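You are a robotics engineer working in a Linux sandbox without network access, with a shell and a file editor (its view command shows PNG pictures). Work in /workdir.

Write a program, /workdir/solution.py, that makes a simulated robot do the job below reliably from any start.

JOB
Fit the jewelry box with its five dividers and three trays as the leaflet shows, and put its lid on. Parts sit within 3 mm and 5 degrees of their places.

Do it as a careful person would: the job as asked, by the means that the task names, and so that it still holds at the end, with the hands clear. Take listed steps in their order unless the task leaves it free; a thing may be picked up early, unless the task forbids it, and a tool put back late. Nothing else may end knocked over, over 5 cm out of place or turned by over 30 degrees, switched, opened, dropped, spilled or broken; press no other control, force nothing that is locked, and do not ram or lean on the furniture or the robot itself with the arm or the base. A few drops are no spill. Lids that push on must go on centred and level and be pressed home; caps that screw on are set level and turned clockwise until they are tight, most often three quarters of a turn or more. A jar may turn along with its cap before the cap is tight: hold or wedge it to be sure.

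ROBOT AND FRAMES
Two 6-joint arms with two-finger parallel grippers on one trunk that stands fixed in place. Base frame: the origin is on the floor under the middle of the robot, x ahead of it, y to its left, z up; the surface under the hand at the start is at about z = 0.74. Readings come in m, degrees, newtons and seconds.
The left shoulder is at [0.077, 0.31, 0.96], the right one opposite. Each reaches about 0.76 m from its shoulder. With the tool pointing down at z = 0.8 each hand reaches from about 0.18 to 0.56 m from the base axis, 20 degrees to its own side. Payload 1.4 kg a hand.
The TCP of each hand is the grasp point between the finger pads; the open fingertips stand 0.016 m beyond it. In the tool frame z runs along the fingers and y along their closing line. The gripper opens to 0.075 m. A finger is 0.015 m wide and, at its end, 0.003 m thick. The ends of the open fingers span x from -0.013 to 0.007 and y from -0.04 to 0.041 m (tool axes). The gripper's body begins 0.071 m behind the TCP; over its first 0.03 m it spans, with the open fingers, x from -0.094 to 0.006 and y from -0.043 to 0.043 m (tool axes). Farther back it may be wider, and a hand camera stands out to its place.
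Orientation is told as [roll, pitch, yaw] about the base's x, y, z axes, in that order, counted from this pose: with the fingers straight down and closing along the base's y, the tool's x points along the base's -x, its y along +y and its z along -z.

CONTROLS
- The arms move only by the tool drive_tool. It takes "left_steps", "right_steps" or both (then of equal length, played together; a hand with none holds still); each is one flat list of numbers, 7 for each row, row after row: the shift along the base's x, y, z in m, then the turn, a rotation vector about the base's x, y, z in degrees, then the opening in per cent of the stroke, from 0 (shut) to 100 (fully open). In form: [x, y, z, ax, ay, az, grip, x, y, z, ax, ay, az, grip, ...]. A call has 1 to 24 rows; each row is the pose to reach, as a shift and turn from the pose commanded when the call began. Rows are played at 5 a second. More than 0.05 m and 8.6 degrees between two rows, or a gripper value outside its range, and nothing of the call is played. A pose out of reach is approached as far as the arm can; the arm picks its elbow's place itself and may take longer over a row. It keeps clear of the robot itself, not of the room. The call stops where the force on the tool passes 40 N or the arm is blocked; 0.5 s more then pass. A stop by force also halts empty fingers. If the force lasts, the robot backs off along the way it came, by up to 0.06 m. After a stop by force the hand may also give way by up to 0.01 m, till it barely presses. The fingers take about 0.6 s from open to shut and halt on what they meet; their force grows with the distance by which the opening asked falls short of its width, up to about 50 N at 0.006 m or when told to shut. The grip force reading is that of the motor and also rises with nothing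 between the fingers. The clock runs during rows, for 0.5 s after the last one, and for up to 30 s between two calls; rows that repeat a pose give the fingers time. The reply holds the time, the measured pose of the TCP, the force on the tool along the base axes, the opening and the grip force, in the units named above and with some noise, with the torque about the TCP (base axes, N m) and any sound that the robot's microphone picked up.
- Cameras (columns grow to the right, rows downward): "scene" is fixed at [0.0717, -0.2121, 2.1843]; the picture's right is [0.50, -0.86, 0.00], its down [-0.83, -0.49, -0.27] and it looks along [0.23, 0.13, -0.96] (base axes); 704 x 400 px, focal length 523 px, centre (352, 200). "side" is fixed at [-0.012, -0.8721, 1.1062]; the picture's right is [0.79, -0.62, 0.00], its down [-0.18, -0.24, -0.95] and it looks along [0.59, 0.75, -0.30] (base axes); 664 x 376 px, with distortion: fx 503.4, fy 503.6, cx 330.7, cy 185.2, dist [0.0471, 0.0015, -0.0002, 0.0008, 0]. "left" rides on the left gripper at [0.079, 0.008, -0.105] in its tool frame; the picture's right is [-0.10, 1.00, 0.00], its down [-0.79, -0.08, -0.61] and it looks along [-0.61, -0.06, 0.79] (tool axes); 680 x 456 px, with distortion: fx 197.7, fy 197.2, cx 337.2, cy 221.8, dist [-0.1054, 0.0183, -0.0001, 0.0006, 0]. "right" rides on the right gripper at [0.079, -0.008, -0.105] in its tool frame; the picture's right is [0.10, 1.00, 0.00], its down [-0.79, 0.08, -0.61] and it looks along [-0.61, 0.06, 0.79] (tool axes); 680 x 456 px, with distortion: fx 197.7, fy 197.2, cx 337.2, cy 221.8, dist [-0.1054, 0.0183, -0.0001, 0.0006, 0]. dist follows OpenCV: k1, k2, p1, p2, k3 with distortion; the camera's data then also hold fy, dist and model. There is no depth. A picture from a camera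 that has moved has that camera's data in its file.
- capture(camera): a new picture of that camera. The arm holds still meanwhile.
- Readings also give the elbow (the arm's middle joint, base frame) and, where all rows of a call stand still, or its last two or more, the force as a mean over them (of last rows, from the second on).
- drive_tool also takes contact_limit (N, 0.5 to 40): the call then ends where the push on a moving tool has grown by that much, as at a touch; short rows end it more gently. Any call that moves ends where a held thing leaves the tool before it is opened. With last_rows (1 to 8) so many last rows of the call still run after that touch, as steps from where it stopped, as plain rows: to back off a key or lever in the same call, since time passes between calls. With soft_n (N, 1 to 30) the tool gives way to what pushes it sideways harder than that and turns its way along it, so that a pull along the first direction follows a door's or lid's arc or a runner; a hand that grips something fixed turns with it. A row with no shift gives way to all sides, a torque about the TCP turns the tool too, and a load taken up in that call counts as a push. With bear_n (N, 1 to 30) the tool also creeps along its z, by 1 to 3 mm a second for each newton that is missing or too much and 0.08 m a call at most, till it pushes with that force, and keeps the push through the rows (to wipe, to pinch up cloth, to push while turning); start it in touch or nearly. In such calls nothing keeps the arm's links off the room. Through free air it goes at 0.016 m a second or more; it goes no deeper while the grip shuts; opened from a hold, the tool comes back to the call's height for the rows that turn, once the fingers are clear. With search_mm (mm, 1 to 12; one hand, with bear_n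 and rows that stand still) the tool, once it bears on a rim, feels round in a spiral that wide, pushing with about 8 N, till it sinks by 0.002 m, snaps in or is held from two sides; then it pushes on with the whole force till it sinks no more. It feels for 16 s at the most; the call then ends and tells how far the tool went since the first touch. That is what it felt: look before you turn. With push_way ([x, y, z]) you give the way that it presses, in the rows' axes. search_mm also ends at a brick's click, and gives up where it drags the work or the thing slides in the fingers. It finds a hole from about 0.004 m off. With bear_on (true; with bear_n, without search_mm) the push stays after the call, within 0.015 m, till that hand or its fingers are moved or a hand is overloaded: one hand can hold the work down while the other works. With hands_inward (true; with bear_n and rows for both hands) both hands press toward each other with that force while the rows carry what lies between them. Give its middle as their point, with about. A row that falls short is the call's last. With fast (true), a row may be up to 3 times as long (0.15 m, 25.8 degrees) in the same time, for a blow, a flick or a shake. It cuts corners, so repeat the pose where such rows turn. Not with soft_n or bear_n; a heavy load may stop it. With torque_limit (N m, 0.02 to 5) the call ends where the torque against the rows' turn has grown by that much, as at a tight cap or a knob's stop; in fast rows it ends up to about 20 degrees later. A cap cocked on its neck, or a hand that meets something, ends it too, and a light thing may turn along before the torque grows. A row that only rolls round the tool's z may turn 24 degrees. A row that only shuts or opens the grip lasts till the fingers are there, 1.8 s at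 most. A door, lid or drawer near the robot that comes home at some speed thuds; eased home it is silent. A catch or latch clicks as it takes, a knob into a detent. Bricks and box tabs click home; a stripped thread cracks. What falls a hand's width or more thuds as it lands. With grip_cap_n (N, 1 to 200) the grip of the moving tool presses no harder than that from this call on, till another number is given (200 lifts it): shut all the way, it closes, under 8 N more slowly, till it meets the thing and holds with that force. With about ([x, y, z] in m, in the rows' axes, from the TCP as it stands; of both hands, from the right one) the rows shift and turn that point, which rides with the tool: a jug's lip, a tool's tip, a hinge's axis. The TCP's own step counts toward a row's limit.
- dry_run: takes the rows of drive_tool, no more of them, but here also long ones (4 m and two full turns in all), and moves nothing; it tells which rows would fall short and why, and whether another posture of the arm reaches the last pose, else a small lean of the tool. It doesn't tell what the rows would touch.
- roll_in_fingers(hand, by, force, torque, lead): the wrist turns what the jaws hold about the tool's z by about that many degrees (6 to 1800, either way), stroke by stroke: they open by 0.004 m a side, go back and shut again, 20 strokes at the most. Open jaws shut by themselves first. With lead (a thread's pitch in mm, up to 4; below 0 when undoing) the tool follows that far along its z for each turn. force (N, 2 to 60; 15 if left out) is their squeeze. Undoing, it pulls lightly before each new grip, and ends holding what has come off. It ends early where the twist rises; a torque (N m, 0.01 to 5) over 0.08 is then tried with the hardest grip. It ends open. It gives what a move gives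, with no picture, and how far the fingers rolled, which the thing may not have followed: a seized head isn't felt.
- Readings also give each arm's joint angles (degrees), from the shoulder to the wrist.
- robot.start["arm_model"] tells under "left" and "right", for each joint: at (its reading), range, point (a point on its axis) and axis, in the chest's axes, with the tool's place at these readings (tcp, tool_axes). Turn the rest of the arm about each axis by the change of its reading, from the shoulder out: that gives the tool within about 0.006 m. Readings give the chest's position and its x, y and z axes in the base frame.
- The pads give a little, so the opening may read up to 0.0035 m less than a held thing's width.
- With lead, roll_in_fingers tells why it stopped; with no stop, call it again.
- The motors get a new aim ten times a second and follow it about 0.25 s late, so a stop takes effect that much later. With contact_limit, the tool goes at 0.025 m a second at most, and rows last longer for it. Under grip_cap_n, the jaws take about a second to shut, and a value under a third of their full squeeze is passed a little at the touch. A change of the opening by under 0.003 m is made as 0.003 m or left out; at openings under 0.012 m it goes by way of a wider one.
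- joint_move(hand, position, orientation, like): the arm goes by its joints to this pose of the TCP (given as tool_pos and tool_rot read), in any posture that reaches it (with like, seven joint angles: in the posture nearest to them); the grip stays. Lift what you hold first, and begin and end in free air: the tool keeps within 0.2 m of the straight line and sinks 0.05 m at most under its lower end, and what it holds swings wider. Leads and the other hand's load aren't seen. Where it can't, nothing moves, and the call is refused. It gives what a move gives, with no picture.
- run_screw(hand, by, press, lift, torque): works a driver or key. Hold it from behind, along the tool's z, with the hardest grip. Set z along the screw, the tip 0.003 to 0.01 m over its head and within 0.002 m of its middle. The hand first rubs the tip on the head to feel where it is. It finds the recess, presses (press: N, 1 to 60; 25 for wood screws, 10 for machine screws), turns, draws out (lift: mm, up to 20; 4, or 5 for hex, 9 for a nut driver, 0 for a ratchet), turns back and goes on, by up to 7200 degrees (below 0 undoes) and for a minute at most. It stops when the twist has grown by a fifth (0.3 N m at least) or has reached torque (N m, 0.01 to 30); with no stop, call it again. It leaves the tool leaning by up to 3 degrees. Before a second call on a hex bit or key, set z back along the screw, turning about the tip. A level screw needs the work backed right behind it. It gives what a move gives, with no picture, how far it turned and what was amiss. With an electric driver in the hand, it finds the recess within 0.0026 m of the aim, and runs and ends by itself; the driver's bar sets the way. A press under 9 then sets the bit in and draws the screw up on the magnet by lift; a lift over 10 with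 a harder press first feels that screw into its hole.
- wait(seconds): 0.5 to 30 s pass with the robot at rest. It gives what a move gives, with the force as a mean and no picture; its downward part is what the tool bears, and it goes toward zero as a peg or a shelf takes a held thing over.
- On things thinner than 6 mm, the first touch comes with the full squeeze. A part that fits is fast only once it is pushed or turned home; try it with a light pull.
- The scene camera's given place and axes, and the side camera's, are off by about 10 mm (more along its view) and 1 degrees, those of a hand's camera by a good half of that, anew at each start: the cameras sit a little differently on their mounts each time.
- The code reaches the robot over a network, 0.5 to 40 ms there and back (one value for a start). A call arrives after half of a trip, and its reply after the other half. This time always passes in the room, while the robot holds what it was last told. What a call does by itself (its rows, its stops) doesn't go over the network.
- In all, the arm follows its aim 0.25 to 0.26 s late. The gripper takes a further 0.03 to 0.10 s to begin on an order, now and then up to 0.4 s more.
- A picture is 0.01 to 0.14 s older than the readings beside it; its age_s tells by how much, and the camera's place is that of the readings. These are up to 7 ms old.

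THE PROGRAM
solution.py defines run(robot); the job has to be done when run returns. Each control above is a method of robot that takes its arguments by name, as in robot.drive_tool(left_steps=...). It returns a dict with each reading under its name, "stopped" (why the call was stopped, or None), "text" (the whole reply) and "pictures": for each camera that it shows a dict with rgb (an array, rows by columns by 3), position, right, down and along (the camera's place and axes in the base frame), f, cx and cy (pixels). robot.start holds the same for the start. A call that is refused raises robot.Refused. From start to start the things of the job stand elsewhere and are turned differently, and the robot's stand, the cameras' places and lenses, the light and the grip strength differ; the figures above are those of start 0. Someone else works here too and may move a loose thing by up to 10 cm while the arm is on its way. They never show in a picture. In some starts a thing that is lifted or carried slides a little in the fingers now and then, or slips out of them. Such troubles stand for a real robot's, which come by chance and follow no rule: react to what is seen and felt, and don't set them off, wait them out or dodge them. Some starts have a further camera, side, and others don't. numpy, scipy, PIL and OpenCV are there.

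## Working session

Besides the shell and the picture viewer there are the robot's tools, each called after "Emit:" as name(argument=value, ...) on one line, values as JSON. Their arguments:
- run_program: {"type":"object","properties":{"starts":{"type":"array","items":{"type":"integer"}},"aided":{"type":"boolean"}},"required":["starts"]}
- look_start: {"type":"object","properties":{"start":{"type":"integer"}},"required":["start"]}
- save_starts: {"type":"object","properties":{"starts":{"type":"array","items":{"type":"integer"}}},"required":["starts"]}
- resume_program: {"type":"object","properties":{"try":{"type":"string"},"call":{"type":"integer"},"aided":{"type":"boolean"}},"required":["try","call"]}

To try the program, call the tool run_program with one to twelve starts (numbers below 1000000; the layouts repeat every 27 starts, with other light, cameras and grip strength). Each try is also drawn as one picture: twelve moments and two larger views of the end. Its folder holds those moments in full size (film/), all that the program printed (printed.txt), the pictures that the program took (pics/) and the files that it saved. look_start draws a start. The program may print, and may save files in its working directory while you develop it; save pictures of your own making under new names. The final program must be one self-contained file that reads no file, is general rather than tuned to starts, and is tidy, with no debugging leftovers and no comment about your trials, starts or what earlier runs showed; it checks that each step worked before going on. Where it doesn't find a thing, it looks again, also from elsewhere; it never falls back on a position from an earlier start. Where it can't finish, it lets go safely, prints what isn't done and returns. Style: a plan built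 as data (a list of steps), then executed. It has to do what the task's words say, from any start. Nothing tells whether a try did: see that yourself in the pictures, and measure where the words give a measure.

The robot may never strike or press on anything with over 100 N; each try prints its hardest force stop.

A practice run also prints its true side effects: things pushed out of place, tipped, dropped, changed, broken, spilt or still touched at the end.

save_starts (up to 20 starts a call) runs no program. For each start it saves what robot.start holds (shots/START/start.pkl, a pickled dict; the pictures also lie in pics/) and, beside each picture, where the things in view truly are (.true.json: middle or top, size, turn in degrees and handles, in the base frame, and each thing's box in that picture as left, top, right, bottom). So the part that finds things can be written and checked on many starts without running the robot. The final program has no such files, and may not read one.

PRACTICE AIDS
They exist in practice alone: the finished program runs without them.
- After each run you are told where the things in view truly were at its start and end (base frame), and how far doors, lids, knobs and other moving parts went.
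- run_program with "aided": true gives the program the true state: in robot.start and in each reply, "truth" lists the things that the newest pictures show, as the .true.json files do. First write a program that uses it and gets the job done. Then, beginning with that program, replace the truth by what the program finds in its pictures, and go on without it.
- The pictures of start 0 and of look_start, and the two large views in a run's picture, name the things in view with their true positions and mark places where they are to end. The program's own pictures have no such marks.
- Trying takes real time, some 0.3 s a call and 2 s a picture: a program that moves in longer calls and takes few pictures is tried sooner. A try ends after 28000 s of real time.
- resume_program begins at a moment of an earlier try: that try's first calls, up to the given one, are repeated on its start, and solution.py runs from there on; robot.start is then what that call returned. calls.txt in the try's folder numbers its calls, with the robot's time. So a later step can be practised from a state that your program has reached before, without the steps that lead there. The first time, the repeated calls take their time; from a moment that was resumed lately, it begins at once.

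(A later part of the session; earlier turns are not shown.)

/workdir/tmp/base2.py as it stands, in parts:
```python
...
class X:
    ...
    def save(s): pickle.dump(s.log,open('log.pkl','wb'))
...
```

Emit:
run_program(starts=[2010,2011,2012,2013,2014,2015,2016,2017,2018,2019,2020,2021], aided=false)

```text
start 2010: the program ran to its end; ended at 801 s after 803 calls; force stops 0; side effects: none; picture: runs/049_start2010/film.png
truly, at the start (base frame, m): jewelry box middle [0.519, 0.025, 0.771], turned -72.0 degrees; long divider middle [0.567, 0.364, 0.763], turned -92.0 degrees; long divider middle [0.615, 0.362, 0.763], turned -92.0 degrees; short divider middle [0.423, 0.367, 0.763], turned -92.0 degrees; short divider middle [0.471, 0.366, 0.763], turned -92.0 degrees; short divider middle [0.519, 0.365, 0.763], turned -92.0 degrees; red-lined tray middle [0.379, -0.391, 0.758], turned 158.0 degrees; green-lined tray middle [0.298, -0.089, 0.749], turned 178.0 degrees; blue-lined tray middle [0.417, -0.268, 0.758], turned -93.0 degrees; jewelry box lid middle [0.572, -0.256, 0.766], turned 79.0 degrees; tray board middle [0.499, -0.273, 0.744], turned -93.0 degrees; divider board middle [0.543, 0.364, 0.749], turned -92.0 degrees
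truly, at the end (base frame, m): jewelry box middle [0.41, 0.043, 0.771], turned -78.0 degrees; long divider middle [0.43, 0.048, 0.762], turned -78.0 degrees; long divider middle [0.39, 0.039, 0.762], turned -78.0 degrees; short divider middle [0.42, -0.001, 0.762], turned -168.0 degrees; short divider middle [0.41, 0.044, 0.762], turned -168.0 degrees; short divider middle [0.4, 0.087, 0.762], turned -168.0 degrees; red-lined tray middle [0.398, 0.101, 0.785], turned -78.0 degrees; green-lined tray middle [0.41, 0.044, 0.785], turned 102.0 degrees; blue-lined tray middle [0.423, -0.015, 0.785], turned -78.0 degrees; jewelry box lid middle [0.41, 0.044, 0.814], turned 102.0 degrees; divider board middle [0.544, 0.364, 0.749], turned -92.0 degrees; tray board middle [0.499, -0.273, 0.744], turned -93.0 degrees
done

start 2011: the program ran to its end; ended at 753 s after 782 calls; force stops 0; side effects: none; picture: runs/049_start2011/film.png
truly, at the start (base frame, m): jewelry box middle [0.458, -0.024, 0.771], turned -82.0 degrees; long divider middle [0.555, 0.284, 0.763], turned -94.0 degrees; long divider middle [0.603, 0.281, 0.763], turned -94.0 degrees; short divider middle [0.411, 0.295, 0.763], turned -94.0 degrees; short divider middle [0.459, 0.291, 0.763], turned -94.0 degrees; short divider middle [0.507, 0.288, 0.763], turned -94.0 degrees; red-lined tray middle [0.401, -0.435, 0.758], turned -110.0 degrees; green-lined tray middle [0.617, -0.167, 0.758], turned -173.0 degrees; blue-lined tray middle [0.457, -0.335, 0.758], turned 91.0 degrees; jewelry box lid middle [0.673, -0.376, 0.766], turned 0.0 degrees; tray board middle [0.523, -0.309, 0.744], turned -91.0 degrees; divider board middle [0.531, 0.286, 0.749], turned -94.0 degrees
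truly, at the end (base frame, m): jewelry box middle [0.382, -0.009, 0.771], turned -103.0 degrees; long divider middle [0.402, -0.013, 0.762], turned 77.0 degrees; long divider middle [0.362, -0.004, 0.762], turned 77.0 degrees; short divider middle [0.372, -0.052, 0.762], turned 167.0 degrees; short divider middle [0.382, -0.009, 0.762], turned 167.0 degrees; short divider middle [0.393, 0.036, 0.762], turned 167.0 degrees; red-lined tray middle [0.396, 0.049, 0.785], turned -103.0 degrees; green-lined tray middle [0.383, -0.008, 0.785], turned -103.0 degrees; blue-lined tray middle [0.369, -0.066, 0.785], turned 77.0 degrees; jewelry box lid middle [0.383, -0.009, 0.814], turned 77.0 degrees; tray board middle [0.523, -0.309, 0.744], turned -91.0 degrees; divider board middle [0.532, 0.286, 0.749], turned -94.0 degrees
done

start 2012: the program ran to its end; ended at 1211 s after 786 calls; force stops 0; side effects: none; picture: runs/049_start2012/film.png
truly, at the start (base frame, m): jewelry box middle [0.472, 0.084, 0.771], turned -74.0 degrees; long divider middle [0.545, 0.4, 0.763], turned -96.0 degrees; long divider middle [0.593, 0.396, 0.763], turned -96.0 degrees; short divider middle [0.402, 0.415, 0.763], turned -96.0 degrees; short divider middle [0.45, 0.41, 0.763], turned -96.0 degrees; short divider middle [0.498, 0.405, 0.763], turned -96.0 degrees; red-lined tray middle [0.375, -0.406, 0.756], turned 143.0 degrees; green-lined tray middle [0.376, -0.119, 0.758], turned -139.0 degrees; blue-lined tray middle [0.518, -0.105, 0.758], turned -53.0 degrees; jewelry box lid middle [0.64, -0.267, 0.766], turned -4.0 degrees; tray board middle [0.494, -0.229, 0.744], turned -82.0 degrees; divider board middle [0.521, 0.403, 0.749], turned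 -96.0 degrees
truly, at the end (base frame, m): jewelry box middle [0.35, 0.062, 0.771], turned -80.0 degrees; long divider middle [0.37, 0.066, 0.762], turned 100.0 degrees; long divider middle [0.33, 0.059, 0.762], turned -80.0 degrees; short divider middle [0.425, 0.41, 0.743], turned -95.0 degrees; short divider middle [0.358, 0.018, 0.762], turned -170.0 degrees; short divider middle [0.35, 0.062, 0.762], turned -170.0 degrees; red-lined tray middle [0.375, -0.406, 0.756], turned 143.0 degrees; green-lined tray middle [0.376, -0.119, 0.758], turned -139.0 degrees; blue-lined tray middle [0.518, -0.105, 0.758], turned -53.0 degrees; jewelry box lid middle [0.64, -0.267, 0.766], turned -4.0 degrees; divider board middle [0.599, 0.397, 0.749], turned -95.0 degrees; tray board middle [0.494, -0.229, 0.744], turned -82.0 degrees
fit the right short divider: the short has slipped out of the fingers
fit the left short divider: no grasp reaches the short
fit the left short divider: no grasp reaches the short
fit the left short divider: the fingers missed the short
fit the left short divider: the fingers missed the short
fit the left short divider: the fingers missed the short
fit the left short divider: the fingers missed the short
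fit the left short divider: the fingers missed the short
fit the left short divider: the fingers missed the short
fit the left short divider: the fingers missed the short
fit the left short divider: the fingers missed the short
fit the left short divider: the fingers missed the short
fit the left short divider: the fingers missed the short
not done: fit the left short divider; put the red tray on the left; put the green tray in the middle; put the blue tray on the right; put the lid on

start 2013: the program ran to its end; ended at 763 s after 786 calls; force stops 0; side effects: none; picture: runs/049_start2013/film.png
truly, at the start (base frame, m): jewelry box middle [0.559, 0.089, 0.771], turned -70.0 degrees; long divider middle [0.593, 0.418, 0.763], turned -83.0 degrees; long divider middle [0.641, 0.424, 0.763], turned -83.0 degrees; short divider middle [0.45, 0.401, 0.763], turned -83.0 degrees; short divider middle [0.498, 0.407, 0.763], turned -83.0 degrees; short divider middle [0.545, 0.412, 0.763], turned -83.0 degrees; red-lined tray middle [0.419, -0.368, 0.756], turned -83.0 degrees; green-lined tray middle [0.499, -0.093, 0.758], turned 75.0 degrees; blue-lined tray middle [0.491, -0.274, 0.758], turned -112.0 degrees; jewelry box lid middle [0.682, -0.246, 0.766], turned 176.0 degrees; divider board middle [0.569, 0.415, 0.749], turned -83.0 degrees; tray board middle [0.568, -0.234, 0.744], turned -98.0 degrees
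truly, at the end (base frame, m): jewelry box middle [0.374, 0.071, 0.771], turned -79.0 degrees; long divider middle [0.394, 0.076, 0.762], turned 101.0 degrees; long divider middle [0.353, 0.068, 0.762], turned -79.0 degrees; short divider middle [0.383, 0.028, 0.762], turned -169.0 degrees; short divider middle [0.374, 0.072, 0.762], turned -169.0 degrees; short divider middle [0.365, 0.116, 0.762], turned -169.0 degrees; red-lined tray middle [0.363, 0.129, 0.785], turned 101.0 degrees; green-lined tray middle [0.374, 0.071, 0.785], turned 101.0 degrees; blue-lined tray middle [0.385, 0.014, 0.785], turned -79.0 degrees; jewelry box lid middle [0.374, 0.072, 0.814], turned -79.0 degrees; divider board middle [0.567, 0.415, 0.749], turned -83.0 degrees
done

start 2014: the program ran to its end; ended at 861 s after 828 calls; force stops 0; side effects: none; picture: runs/049_start2014/film.png
truly, at the start (base frame, m): jewelry box middle [0.519, -0.004, 0.771], turned -123.0 degrees; long divider middle [0.539, 0.312, 0.763], turned -85.0 degrees; long divider middle [0.587, 0.316, 0.763], turned -85.0 degrees; short divider middle [0.396, 0.3, 0.763], turned -85.0 degrees; short divider middle [0.444, 0.304, 0.763], turned -85.0 degrees; short divider middle [0.491, 0.308, 0.763], turned -85.0 degrees; red-lined tray middle [0.49, -0.434, 0.758], turned -62.0 degrees; green-lined tray middle [0.294, -0.125, 0.749], turned -5.0 degrees; blue-lined tray middle [0.497, -0.231, 0.758], turned 154.0 degrees; jewelry box lid middle [0.682, -0.36, 0.766], turned -168.0 degrees; tray board middle [0.538, -0.337, 0.744], turned -89.0 degrees; divider board middle [0.515, 0.31, 0.749], turned -85.0 degrees
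truly, at the end (base frame, m): jewelry box middle [0.408, 0.022, 0.771], turned -79.0 degrees; long divider middle [0.428, 0.026, 0.762], turned 101.0 degrees; long divider middle [0.388, 0.018, 0.762], turned 101.0 degrees; short divider middle [0.416, -0.022, 0.762], turned -169.0 degrees; short divider middle [0.408, 0.022, 0.762], turned -169.0 degrees; short divider middle [0.399, 0.066, 0.762], turned -169.0 degrees; red-lined tray middle [0.397, 0.08, 0.785], turned 101.0 degrees; green-lined tray middle [0.408, 0.021, 0.785], turned -79.0 degrees; blue-lined tray middle [0.42, -0.037, 0.785], turned -79.0 degrees; jewelry box lid middle [0.408, 0.023, 0.814], turned -79.0 degrees; divider board middle [0.516, 0.31, 0.749], turned -85.0 degrees; tray board middle [0.538, -0.337, 0.744], turned -89.0 degrees
done

start 2015: the program ran to its end; ended at 871 s after 882 calls; force stops 0; side effects: none; picture: runs/049_start2015/film.png
truly, at the start (base frame, m): jewelry box middle [0.521, 0.017, 0.771], turned -87.0 degrees; long divider middle [0.546, 0.301, 0.763], turned -93.0 degrees; long divider middle [0.594, 0.298, 0.763], turned -93.0 degrees; short divider middle [0.402, 0.307, 0.763], turned -93.0 degrees; short divider middle [0.45, 0.305, 0.763], turned -93.0 degrees; short divider middle [0.498, 0.303, 0.763], turned -93.0 degrees; red-lined tray middle [0.489, -0.344, 0.758], turned 141.0 degrees; green-lined tray middle [0.369, -0.094, 0.749], turned 161.0 degrees; blue-lined tray middle [0.536, -0.555, 0.749], turned 91.0 degrees; jewelry box lid middle [0.68, -0.387, 0.766], turned -119.0 degrees; divider board middle [0.522, 0.302, 0.749], turned -93.0 degrees; tray board middle [0.53, -0.325, 0.744], turned -90.0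 degrees
truly, at the end (base frame, m): jewelry box middle [0.386, 0.018, 0.771], turned -100.0 degrees; long divider middle [0.406, 0.014, 0.762], turned 80.0 degrees; long divider middle [0.366, 0.022, 0.762], turned -100.0 degrees; short divider middle [0.378, -0.027, 0.762], turned 170.0 degrees; short divider middle [0.386, 0.018, 0.762], turned 170.0 degrees; short divider middle [0.393, 0.062, 0.762], turned 170.0 degrees; red-lined tray middle [0.397, 0.075, 0.785], turned -100.0 degrees; green-lined tray middle [0.385, 0.017, 0.785], turned 80.0 degrees; blue-lined tray middle [0.374, -0.04, 0.785], turned -100.0 degrees; jewelry box lid middle [0.385, 0.018, 0.814], turned -100.0 degrees; tray board middle [0.53, -0.325, 0.744], turned -90.0 degrees; divider board middle [0.523, 0.302, 0.749], turned -93.0 degrees
done

start 2016: the program ran to its end; ended at 756 s after 788 calls; force stops 0; side effects: none; picture: runs/049_start2016/film.png
truly, at the start (base frame, m): jewelry box middle [0.445, 0.078, 0.771], turned -67.0 degrees; long divider middle [0.562, 0.388, 0.763], turned -92.0 degrees; long divider middle [0.61, 0.386, 0.763], turned -92.0 degrees; short divider middle [0.418, 0.392, 0.763], turned -92.0 degrees; short divider middle [0.466, 0.391, 0.763], turned -92.0 degrees; short divider middle [0.514, 0.389, 0.763], turned -92.0 degrees; red-lined tray middle [0.407, -0.301, 0.758], turned 71.0 degrees; green-lined tray middle [0.418, -0.099, 0.757], turned 100.0 degrees; blue-lined tray middle [0.441, -0.423, 0.754], turned 110.0 degrees; jewelry box lid middle [0.657, -0.309, 0.766], turned -73.0 degrees; tray board middle [0.519, -0.236, 0.744], turned -84.0 degrees; divider board middle [0.538, 0.388, 0.749],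 turned -92.0 degrees
truly, at the end (base frame, m): jewelry box middle [0.366, 0.046, 0.771], turned -77.0 degrees; long divider middle [0.386, 0.051, 0.762], turned -77.0 degrees; long divider middle [0.347, 0.042, 0.762], turned -77.0 degrees; short divider middle [0.377, 0.002, 0.762], turned -167.0 degrees; short divider middle [0.367, 0.046, 0.762], turned -167.0 degrees; short divider middle [0.357, 0.09, 0.762], turned -167.0 degrees; red-lined tray middle [0.353, 0.105, 0.785], turned 103.0 degrees; green-lined tray middle [0.367, 0.045, 0.785], turned 103.0 degrees; blue-lined tray middle [0.38, -0.012, 0.785], turned -77.0 degrees; jewelry box lid middle [0.367, 0.047, 0.814], turned -77.0 degrees; divider board middle [0.539, 0.388, 0.749], turned -92.0 degrees; tray board middle [0.519, -0.236, 0.744], turned -84.0 degrees
done

start 2017: the program ran to its end; ended at 886 s after 868 calls; force stops 0; side effects: none; picture: runs/049_start2017/film.png
truly, at the start (base frame, m): jewelry box middle [0.518, -0.023, 0.771], turned -117.0 degrees; long divider middle [0.543, 0.306, 0.763], turned -85.0 degrees; long divider middle [0.59, 0.31, 0.763], turned -85.0 degrees; short divider middle [0.399, 0.295, 0.763], turned -85.0 degrees; short divider middle [0.447, 0.298, 0.763], turned -85.0 degrees; short divider middle [0.495, 0.302, 0.763], turned -85.0 degrees; red-lined tray middle [0.415, -0.443, 0.758], turned 27.0 degrees; green-lined tray middle [0.295, -0.189, 0.754], turned 51.0 degrees; blue-lined tray middle [0.413, -0.327, 0.758], turned -94.0 degrees; jewelry box lid middle [0.575, -0.338, 0.766], turned -94.0 degrees; divider board middle [0.519, 0.304, 0.749], turned -85.0 degrees; tray board middle [0.495, -0.333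, 0.744], turned -94.0 degrees
truly, at the end (base frame, m): jewelry box middle [0.408, 0.001, 0.771], turned -101.0 degrees; long divider middle [0.428, -0.002, 0.762], turned 79.0 degrees; long divider middle [0.388, 0.005, 0.762], turned 79.0 degrees; short divider middle [0.4, -0.043, 0.762], turned 169.0 degrees; short divider middle [0.409, 0.002, 0.762], turned 169.0 degrees; short divider middle [0.417, 0.046, 0.762], turned 169.0 degrees; red-lined tray middle [0.42, 0.06, 0.785], turned 79.0 degrees; green-lined tray middle [0.409, 0.002, 0.785], turned -101.0 degrees; blue-lined tray middle [0.397, -0.058, 0.785], turned -101.0 degrees; jewelry box lid middle [0.408, 0.001, 0.814], turned -101.0 degrees; tray board middle [0.495, -0.333, 0.744], turned -94.0 degrees; divider board middle [0.52, 0.304, 0.749], turned -85.0 degrees
put the green tray in the middle: the green is not where it was
put the green tray in the middle: the left arm stopped: out of reach
done

start 2018: the program ran to its end; ended at 809 s after 803 calls; force stops 0; side effects: none; picture: runs/049_start2018/film.png
truly, at the start (base frame, m): jewelry box middle [0.447, 0.097, 0.771], turned -116.0 degrees; long divider middle [0.546, 0.407, 0.763], turned -82.0 degrees; long divider middle [0.593, 0.414, 0.763], turned -82.0 degrees; short divider middle [0.403, 0.386, 0.763], turned -82.0 degrees; short divider middle [0.451, 0.393, 0.763], turned -82.0 degrees; short divider middle [0.498, 0.4, 0.763], turned -82.0 degrees; red-lined tray middle [0.446, -0.41, 0.754], turned -112.0 degrees; green-lined tray middle [0.643, 0.004, 0.749], turned 162.0 degrees; blue-lined tray middle [0.431, -0.283, 0.758], turned 78.0 degrees; jewelry box lid middle [0.658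, -0.303, 0.766], turned -64.0 degrees; tray board middle [0.545, -0.233, 0.744], turned -91.0 degrees; divider board middle [0.522, 0.404, 0.749], turned -82.0 degrees
truly, at the end (base frame, m): jewelry box middle [0.401, 0.042, 0.771], turned -81.0 degrees; long divider middle [0.422, 0.045, 0.762], turned 99.0 degrees; long divider middle [0.381, 0.038, 0.762], turned 99.0 degrees; short divider middle [0.409, -0.003, 0.762], turned -171.0 degrees; short divider middle [0.402, 0.041, 0.762], turned -171.0 degrees; short divider middle [0.394, 0.086, 0.762], turned -171.0 degrees; red-lined tray middle [0.391, 0.1, 0.785], turned -81.0 degrees; green-lined tray middle [0.402, 0.042, 0.785], turned 99.0 degrees; blue-lined tray middle [0.411, -0.017, 0.785], turned 99.0 degrees; jewelry box lid middle [0.401, 0.042, 0.814], turned 99.0 degrees; divider board middle [0.522, 0.404, 0.749], turned -82.0 degrees
done

start 2019: the program ran to its end; ended at 796 s after 789 calls; force stops 0; side effects: none; picture: runs/049_start2019/film.png
truly, at the start (base frame, m): jewelry box middle [0.488, 0.072, 0.771], turned -90.0 degrees; long divider middle [0.541, 0.397, 0.763], turned -101.0 degrees; long divider middle [0.588, 0.388, 0.763], turned -101.0 degrees; short divider middle [0.399, 0.425, 0.763], turned -101.0 degrees; short divider middle [0.446, 0.416, 0.763], turned -101.0 degrees; short divider middle [0.493, 0.406, 0.763], turned -101.0 degrees; red-lined tray middle [0.473, -0.412, 0.755], turned 3.0 degrees; green-lined tray middle [0.344, -0.106, 0.758], turned 74.0 degrees; blue-lined tray middle [0.411, -0.27, 0.758], turned -61.0 degrees; jewelry box lid middle [0.595, -0.22, 0.766], turned -83.0 degrees; tray board middle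 [0.516, -0.23, 0.744], turned -83.0 degrees; divider board middle [0.517, 0.402, 0.749], turned -101.0 degrees
truly, at the end (base frame, m): jewelry box middle [0.369, 0.047, 0.771], turned -92.0 degrees; long divider middle [0.389, 0.047, 0.762], turned 88.0 degrees; long divider middle [0.348, 0.048, 0.762], turned -92.0 degrees; short divider middle [0.367, 0.003, 0.762], turned 178.0 degrees; short divider middle [0.368, 0.048, 0.762], turned 178.0 degrees; short divider middle [0.369, 0.093, 0.762], turned 178.0 degrees; red-lined tray middle [0.371, 0.106, 0.785], turned 88.0 degrees; green-lined tray middle [0.368, 0.047, 0.785], turned 88.0 degrees; blue-lined tray middle [0.367, -0.012, 0.785], turned 88.0 degrees; jewelry box lid middle [0.369, 0.048, 0.814], turned -92.0 degrees; divider board middle [0.518, 0.402, 0.749], turned -101.0 degrees
done

start 2020: the program ran to its end; ended at 855 s after 827 calls; force stops 0; side effects: none; picture: runs/049_start2020/film.png
truly, at the start (base frame, m): jewelry box middle [0.466, 0.167, 0.771], turned -78.0 degrees; long divider middle [0.55, 0.446, 0.763], turned -90.0 degrees; long divider middle [0.598, 0.446, 0.763], turned -90.0 degrees; short divider middle [0.406, 0.445, 0.763], turned -90.0 degrees; short divider middle [0.454, 0.445, 0.763], turned -90.0 degrees; short divider middle [0.502, 0.445, 0.763], turned -90.0 degrees; red-lined tray middle [0.299, -0.308, 0.749], turned 48.0 degrees; green-lined tray middle [0.462, -0.025, 0.755], turned 91.0 degrees; blue-lined tray middle [0.453, -0.177, 0.758], turned -90.0 degrees; jewelry box lid middle [0.692, -0.216, 0.766], turned -30.0 degrees; tray board middle [0.535, -0.177, 0.744], turned -90.0 degrees; divider board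 middle [0.526, 0.446, 0.749], turned -90.0 degrees
truly, at the end (base frame, m): jewelry box middle [0.343, 0.117, 0.771], turned -79.0 degrees; long divider middle [0.363, 0.121, 0.762], turned -79.0 degrees; long divider middle [0.322, 0.113, 0.762], turned -79.0 degrees; short divider middle [0.352, 0.073, 0.762], turned -169.0 degrees; short divider middle [0.343, 0.117, 0.762], turned -169.0 degrees; short divider middle [0.334, 0.161, 0.762], turned -169.0 degrees; red-lined tray middle [0.332, 0.175, 0.785], turned 101.0 degrees; green-lined tray middle [0.343, 0.117, 0.785], turned 101.0 degrees; blue-lined tray middle [0.353, 0.059, 0.785], turned -79.0 degrees; jewelry box lid middle [0.343, 0.117, 0.814], turned 101.0 degrees; divider board middle [0.529, 0.445, 0.749], turned -90.0 degrees
put the red tray on the left: the right arm stopped: stopped in row 4 (right hand): the held thing left the tool; the commanded pose is now the measured one
done

start 2021: the program ran to its end; ended at 797 s after 785 calls; force stops 0; side effects: none; picture: runs/049_start2021/film.png
truly, at the start (base frame, m): jewelry box middle [0.459, -0.042, 0.771], turned -65.0 degrees; long divider middle [0.557, 0.261, 0.763], turned -84.0 degrees; long divider middle [0.605, 0.266, 0.763], turned -84.0 degrees; short divider middle [0.414, 0.245, 0.763], turned -84.0 degrees; short divider middle [0.462, 0.25, 0.763], turned -84.0 degrees; short divider middle [0.509, 0.255, 0.763], turned -84.0 degrees; red-lined tray middle [0.632, -0.227, 0.758], turned 79.0 degrees; green-lined tray middle [0.369, -0.22, 0.758], turned -85.0 degrees; blue-lined tray middle [0.434, -0.345, 0.758], turned -95.0 degrees; jewelry box lid middle [0.632, -0.433, 0.766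], turned -91.0 degrees; divider board middle [0.533, 0.258, 0.749], turned -84.0 degrees; tray board middle [0.516, -0.352, 0.744], turned -95.0 degrees
truly, at the end (base frame, m): jewelry box middle [0.377, -0.007, 0.771], turned -101.0 degrees; long divider middle [0.397, -0.011, 0.762], turned 79.0 degrees; long divider middle [0.356, -0.003, 0.762], turned 79.0 degrees; short divider middle [0.368, -0.052, 0.762], turned 169.0 degrees; short divider middle [0.377, -0.007, 0.762], turned 169.0 degrees; short divider middle [0.386, 0.037, 0.762], turned 169.0 degrees; red-lined tray middle [0.388, 0.051, 0.785], turned 79.0 degrees; green-lined tray middle [0.377, -0.007, 0.785], turned -101.0 degrees; blue-lined tray middle [0.366, -0.065, 0.785], turned -101.0 degrees; jewelry box lid middle [0.377, -0.007, 0.814], turned -101.0 degrees; tray board middle [0.516, -0.352, 0.744], turned -95.0 degrees; divider board middle [0.535, 0.258, 0.749], turned -84.0 degrees
done
```

View /workdir/runs/049_start2012/film.png

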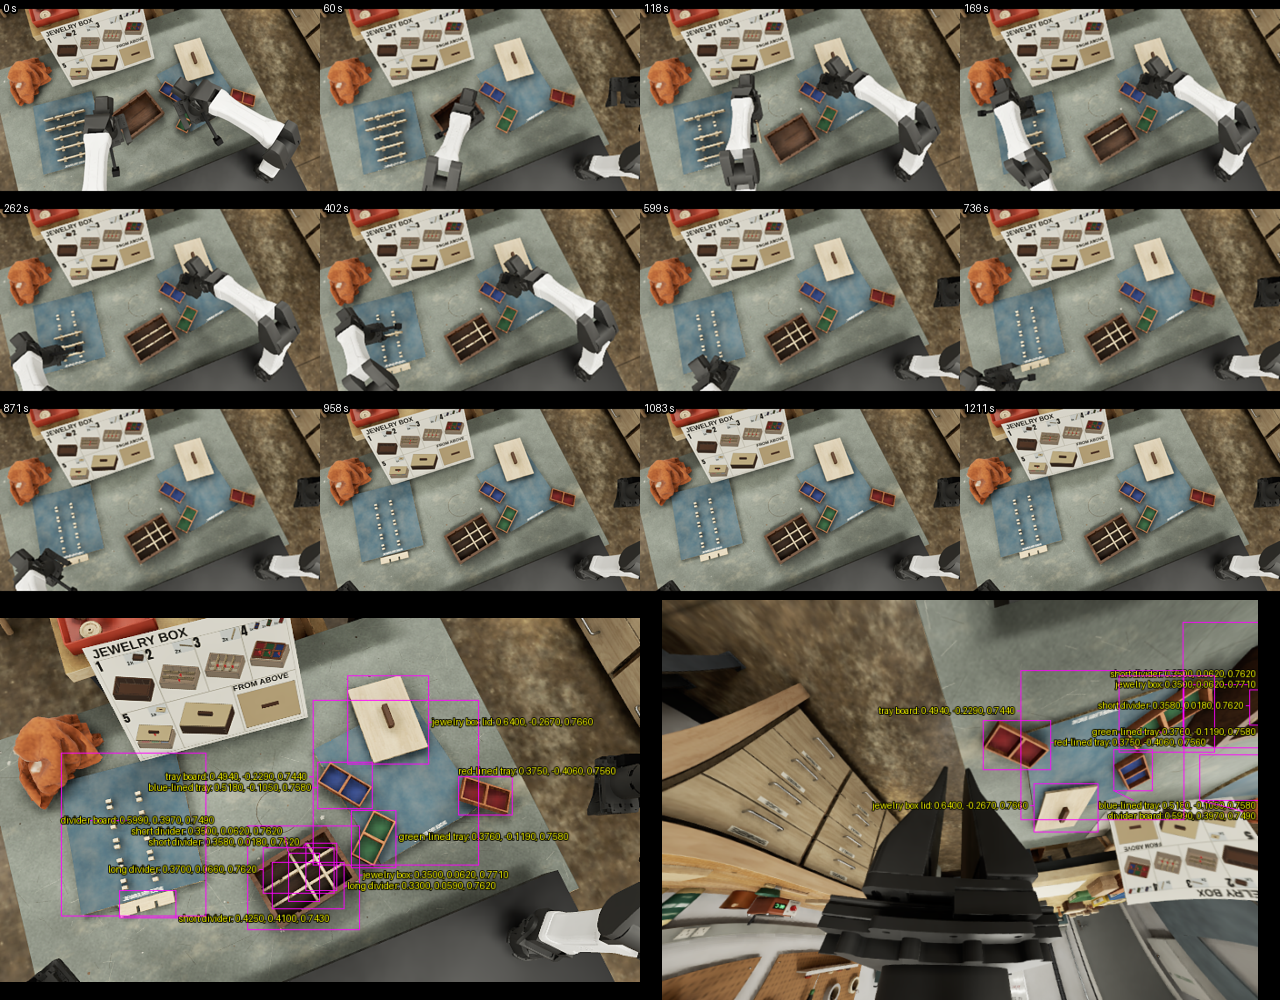

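```bash
cd /workdir && ls runs/049_start2012 && ls runs/049_start2012/pics | grep png | tr '\n' ' ' && head -c 600 runs/049_start2012/calls.txt && grep -n scene runs/049_start2012/calls.txt
```

```text
calls.txt
film
film.png
pics
printed.txt
solution.py
000_left.png 000_right.png 000_scene.png 000_side.png 004_scene.png 008_left.png 010_left.png 017_right.png 024_left.png 028_left.png 039_left.png 047_left.png 052_left.png 056_left.png 068_left.png 074_left.png 078_right.png 083_left.png 084_right.png 095_left.png 096_right.png 102_left.png 103_right.png 113_left.png 114_right.png 134_left.png 135_right.png 140_left.png 141_right.png 145_left.png 148_left.png 160_left.png 165_left.png 168_right.png 172_left.png 173_right.png 184_left.png 185_right.png 190_left.png 191_right.png 201_left.png 202_right.png 222_left.png 223_right.png 229_left.png 230_right.png 234_left.png 238_left.png 249_left.png 255_left.png 261_scene.png 264_left.png 268_left.png 271_left.png 274_left.png 277_left.png 280_left.png 292_left.png 297_left.png 300_right.png 304_left.png 305_right.png 315_left.png 316_right.png 321_left.png 322_right.png 331_left.png 332_right.png 360_left.png 361_right.png 366_left.png 367_right.png 370_left.png 373_left.png 385_left.png 390_left.png 392_right.png 395_left.png 396_right.png 408_left.png 409_right.png 413_left.png 414_right.png 423_left.png 424_right.png 453_left.png 454_right.png 459_left.png 460_right.png 466_scene.png 469_left.png 472_left.png 475_left.png 478_left.png 480_scene.png 483_left.png 486_left.png 489_left.png 492_left.png 496_left.png 500_left.png 505_left.png 508_left.png 518_left.png 524_scene.png 527_left.png 530_left.png 533_left.png 536_left.png 539_left.png 542_left.png 552_left.png 559_scene.png 562_left.png 565_left.png 568_left.png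 570_left.png 574_left.png 577_left.png 588_left.png 594_scene.png 597_left.png 600_left.png 603_left.png 605_left.png 608_left.png 612_left.png 622_left.png 628_scene.png 631_left.png 634_left.png 637_left.png 639_left.png 643_left.png 648_left.png 651_left.png 661_left.png 667_scene.png 670_left.png 673_left.png 676_left.png 678_left.png 681_left.png 684_left.png 696_left.png 702_scene.png 705_left.png 708_left.png 711_left.png 713_left.png 716_left.png 719_left.png 730_left.png 736_scene.png 739_left.png 742_left.png 745_left.png 747_left.png 750_left.png 753_left.png 763_left.png 770_scene.png 773_left.png 776_left.png 779_left.png 781_left.png 785_left.png 788_left.png 798_left.png 805_scene.png 808_left.png 811_left.png 814_left.png 816_left.png 819_left.png 822_left.png 833_left.png 1 3.8 s drive_tool
2 7.7 s drive_tool
3 7.7 s capture
4 23.1 s drive_tool
5 24.1 s wait
6 24.2 s capture
7 26.0 s wait
8 26.0 s capture
9 31.1 s drive_tool
10 36.4 s drive_tool
11 38.0 s drive_tool
12 39.0 s wait
13 39.0 s capture
14 47.7 s drive_tool
15 49.4 s drive_tool
16 54.8 s drive_tool
17 55.8 s wait
18 55.9 s capture
19 59.4 s drive_tool
20 60.4 s wait
21 60.5 s capture
22 61.5 s drive_tool
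23 62.3 s drive_tool
24 63.0 s drive_tool
25 63.8 s drive_tool
26 64.5 s drive_tool
27 65.3 s drive_tool
28 66.0 s drive_tool
29 66.8 s drive_tool
30 67.8 s wait
31 67.8 s capture
32 70.0 s drive_to
```

```bash
cd /workdir && python - <<'EOF'
from PIL import Image
import numpy as np
d='runs/049_start2012/pics/'
names=['039_left','047_left','505_left','508_left','518_left','552_left','588_left','696_left','833_left']
ims=[Image.open(d+n+'.png').convert('RGB').crop((170,60,510,330)).resize((510,405),Image.LANCZOS) for n in names]
W=Image.new('RGB',(510*3,405*3))
for i,im in enumerate(ims): W.paste(im,((i%3)*510,(i//3)*405))
W.save('tmp/v.png')
EOF
cat runs/049_start2012/printed.txt | head -30; sed -n 440,500p runs/049_start2012/calls.txt | tr '\n' ';'
```

```text
fit the right short divider: the short has slipped out of the fingers
fit the left short divider: no grasp reaches the short
fit the left short divider: no grasp reaches the short
fit the left short divider: the fingers missed the short
fit the left short divider: the fingers missed the short
fit the left short divider: the fingers missed the short
fit the left short divider: the fingers missed the short
fit the left short divider: the fingers missed the short
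fit the left short divider: the fingers missed the short
fit the left short divider: the fingers missed the short
fit the left short divider: the fingers missed the short
fit the left short divider: the fingers missed the short
fit the left short divider: the fingers missed the short
not done: fit the left short divider; put the red tray on the left; put the green tray in the middle; put the blue tray on the right; put the lid on
440 535.0 s capture;441 545.0 s drive_tool;442 546.1 s wait;443 546.1 s capture;444 549.3 s drive_tool;445 550.4 s wait;446 550.4 s capture;447 552.3 s drive_tool;448 553.4 s wait;449 553.4 s capture;450 569.1 s wait;451 569.1 s capture;452 577.2 s drive_tool;453 579.1 s drive_tool;454 580.1 s wait;455 580.2 s capture;456 587.9 s drive_tool;457 590.4 s drive_tool;458 591.4 s wait;459 591.5 s capture;460 599.2 s drive_tool;461 601.8 s drive_tool;462 602.8 s wait;463 602.8 s capture;464 606.2 s drive_tool;465 607.2 s wait;466 607.2 s capture;467 608.1 s drive_tool;468 608.9 s drive_tool;469 609.6 s drive_tool;470 610.4 s drive_tool;471 611.1 s drive_tool;472 611.8 s drive_tool;473 612.6 s drive_tool;474 613.3 s drive_tool;475 614.4 s wait;476 614.4 s capture;477 616.1 s drive_tool;478 618.5 s drive_tool;479 620.0 s drive_tool;480 621.3 s drive_tool;481 626.4 s drive_tool;482 626.4 s capture;483 636.4 s drive_tool;484 637.4 s wait;485 637.5 s capture;486 641.3 s drive_tool;487 642.3 s wait;488 642.4 s capture;489 644.6 s drive_tool;490 645.6 s wait;491 645.6 s capture;492 659.9 s wait;493 660.0 s capture;494 671.1 s drive_tool;495 672.1 s wait;496 672.1 s capture;497 680.0 s drive_tool;498 681.0 s wait;499 681.1 s capture;500 682.1 s drive_tool;
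```

View /workdir/tmp/v.png

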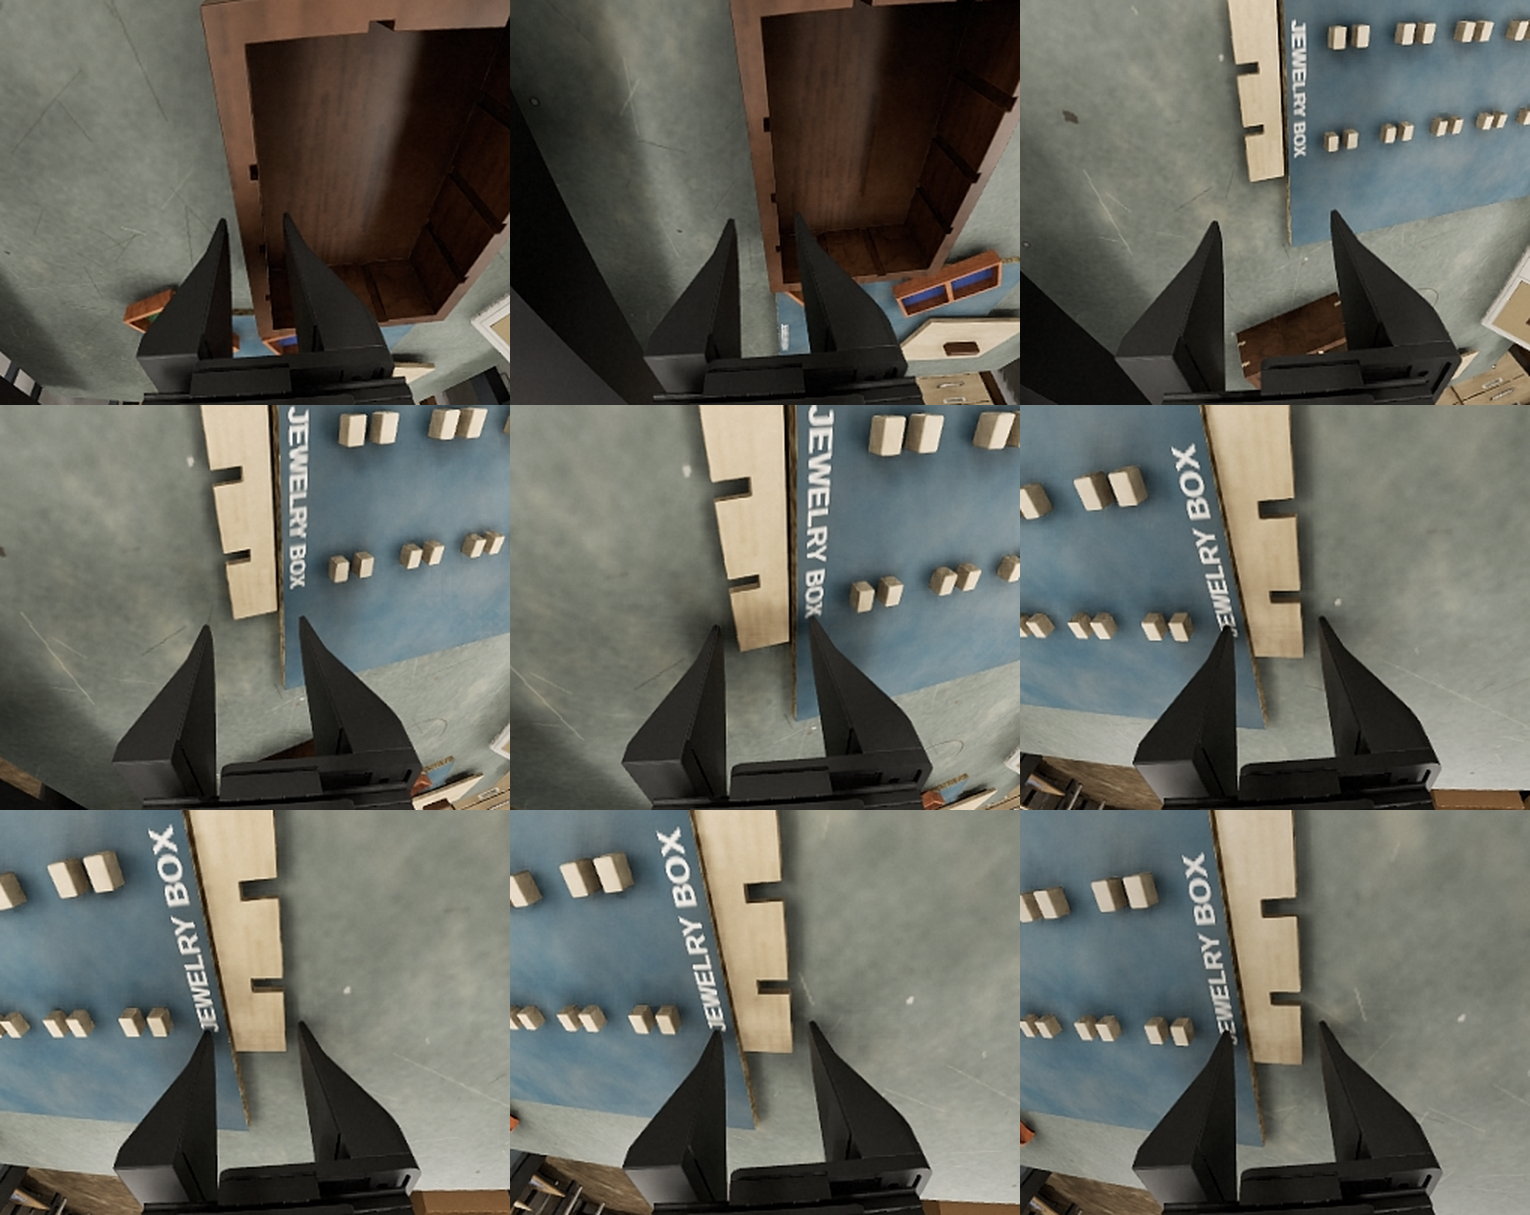

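```bash
cd /workdir && sed -n 405,442p runs/049_start2012/calls.txt | tr '\n' ';'; echo; cat tmp/mock.py | head -120; cat tmp/dev.py
```

```text
405 456.5 s drive_tool;406 457.3 s drive_tool;407 458.0 s drive_tool;408 458.8 s drive_tool;409 459.5 s drive_tool;410 460.2 s drive_tool;411 461.0 s drive_tool;412 461.7 s drive_tool;413 462.5 s drive_tool;414 463.5 s wait;415 463.5 s capture;416 463.6 s capture;417 465.6 s drive_tool;418 467.0 s drive_tool;419 468.1 s drive_tool;420 469.1 s wait;421 469.2 s capture;422 469.2 s capture;423 476.9 s drive_tool;424 481.5 s drive_tool;425 482.4 s drive_tool;426 486.8 s drive_tool;427 486.8 s capture;428 499.9 s drive_tool;429 500.9 s wait;430 501.0 s capture;431 504.6 s drive_tool;432 505.6 s wait;433 505.6 s capture;434 507.7 s drive_tool;435 508.8 s wait;436 508.8 s capture;437 526.2 s wait;438 526.3 s capture;439 534.9 s drive_tool;440 535.0 s capture;441 545.0 s drive_tool;442 546.1 s wait;
# smoke test of solution.py (dev build) with a kinematic mock robot; usage: mock.py start
import sys,os,pickle,shutil
src=open('/workdir/solution.py').read(); i=sys.argv[1]
start=pickle.load(open(f'/workdir/shots/{i}/start.pkl','rb'))
d=f'/tmp/mock{i}'; shutil.rmtree(d,ignore_errors=True); os.makedirs(d); os.chdir(d)
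exec(compile(src,'solution.py','exec'),globals())
class Mock:
    class Refused(Exception): pass
    def __init__(s):
        s.start=start; s.T={h:Arm.reading(type('A',(),{'hand':h}),start) for h in SIDE}; s.w={h:.075 for h in SIDE}; s.t=0
        s.mount={h:inv(s.T[h])@camera_pose(start['pictures'][h]) for h in SIDE}
    def drive_tool(s,**k):
        r={'stopped':None,'text':'','time_s':s.t}
        for h in SIDE:
            if h+'_steps' in k:
                rows=np.reshape(k[h+'_steps'],(-1,7)); assert len(rows)<=24 and (rows[:,6]>=0).all() and (rows[:,6]<=100).all()
                dd=np.diff(np.r_[np.zeros((1,7)),rows],axis=0)
                Rs=Rotation.from_rotvec(np.r_[np.zeros((1,3)),rows[:,3:6]]*DEG)
                assert np.linalg.norm(dd[:,:3],axis=1).max()<=.05 and (Rs[1:]*Rs[:-1].inv()).magnitude().max()<=8.6*DEG,'row too long'
                s.T[h]=moved(s.T[h],rows[-1,:6]*np.repeat([1,DEG],3)); s.t+=.2*len(rows)+.5
                s.w[h]=rows[-1,6]*.00075 if rows[-1,6]>0 else (G[0].width if G[0] and G[0].arm.hand==h else 0)
            r[h+'_tool_pos']=s.T[h][:3,3].tolist(); r[h+'_tool_rot']=Rotation.from_matrix(s.T[h][:3,:3]@DOWN[:3,:3].T).as_euler('xyz',degrees=True).tolist()
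            r[h+'_gripper_width']=s.w[h]; r[h+'_force']=[0,0,0]
        return r
    def wait(s,seconds): return s.drive_tool()
    def capture(s,camera):
        p=dict(start['pictures'][camera])
        if camera in SIDE:
            C=s.T[camera]@s.mount[camera]; p.update(position=C[:3,3],right=C[:3,0],down=C[:3,1],along=C[:3,2])
        return {'pictures':{camera:p},'text':''}
G=[None]
_g=Worker.grip
def grip(s,t,choose):
    def c(): G[0]=choose(); return G[0]
    return _g(s,t,c)
Worker.grip=grip
def fit_edges(view,edges,expected,doubt,around=None):
    if view.camera is None: return _fe(view,edges,expected,doubt,around)
    f=Fit(expected,np.diag(spread(.5,.5,.5,.3,.3,.3)**-2),RANDOM.uniform(.7,1),1,100); FITS.append((edges,f,expected)); return f
_scan=Cell.scan; N=[0]
def scan(s,view,things):
    N[0]+=1
    return _scan(s,view,[t for t in things if N[0]==1 or t.kind.name not in('box','long','short')])
Cell.scan=scan
_lg=Worker.let_go
def lg(s,arm,parent):
    t=arm.held
    if parent: t.local=inv(arm.tool.T)@s.box.T@GOAL[0]
    _lg(s,arm,parent)
Worker.let_go=lg
_rec=Worker.recover
def rec(s):
    if 'DROPPED' in globals() and DROPPED:
        for a in s.arms: a.width=0 if a.held else a.width
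    _rec(s)
Worker.recover=rec
snapshot=lambda *a:None
run(Mock())
t=open('say.txt').read()
if 'Traceback' in t: _print(t[t.index('Traceback'):][-1500:])
import sys,pickle,glob,json,os
src=open('/workdir/tmp/main.py').read()+'\n'+open('/workdir/src/z_dev.py').read()
exec(compile(src,'devsol','exec'),globals())
sys.path.insert(0,'/workdir/tmp')
from mont import mont
class _T: n=0; t=0; truth=[]
TAP=_T()
Worker.failures=0; CUR=[0,0]
def snap(run,n,tag='snap'):
    s=Load(open(glob.glob(f'/workdir/runs/{run}/snap/{tag}_{n:04d}.pkl')[0],'rb')).load(); s.lid=s.things[-1]; WORKER[0]=s; TAP.wait=TAP.__dict__.get('wait') or (lambda **k: next(r for _,_,r in log(CUR[0])[CUR[1]-1::-1] if 'left_tool_pos' in r)); CUR[:]=run,n; return s
def pic(run,n):
    k=sorted(int(x[-8:-4]) for x in glob.glob(f'/workdir/runs/{run}/snap/snap_*')).index(n); f=sorted((x for x in glob.glob(f'/workdir/runs/{run}/pics/*.png') if '/000_' not in x),key=lambda x:int(os.path.basename(x).split('_')[0]))[k]; d=json.load(open(f[:-3]+'json')); d['rgb']=cv2.imread(f)[...,::-1].copy(); d['name']=f.split('_')[-1][:-4]; return d
def log(run): return pickle.load(open(glob.glob(f'/workdir/runs/{run}/log.pkl')[0],'rb'))
def overlay(p,view,fits,scale=2):
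    im=cv2.resize(p['rgb'][...,::-1],None,fx=scale,fy=scale,interpolation=cv2.INTER_CUBIC)
    for e,f,ex in fits:
        px,n,_=e.project(view,f.M); o,w=edge_offsets(view,e,px,n,1.5)
        for q,a,b in zip(px,o,w): cv2.circle(im,tuple(np.round(((q+.5)*scale-.5)*8).astype(int).tolist()),7,(0,255,0) if b>0 and abs(a)<.8 else (0,0,255),-1,cv2.LINE_AA,3)
    return im
```

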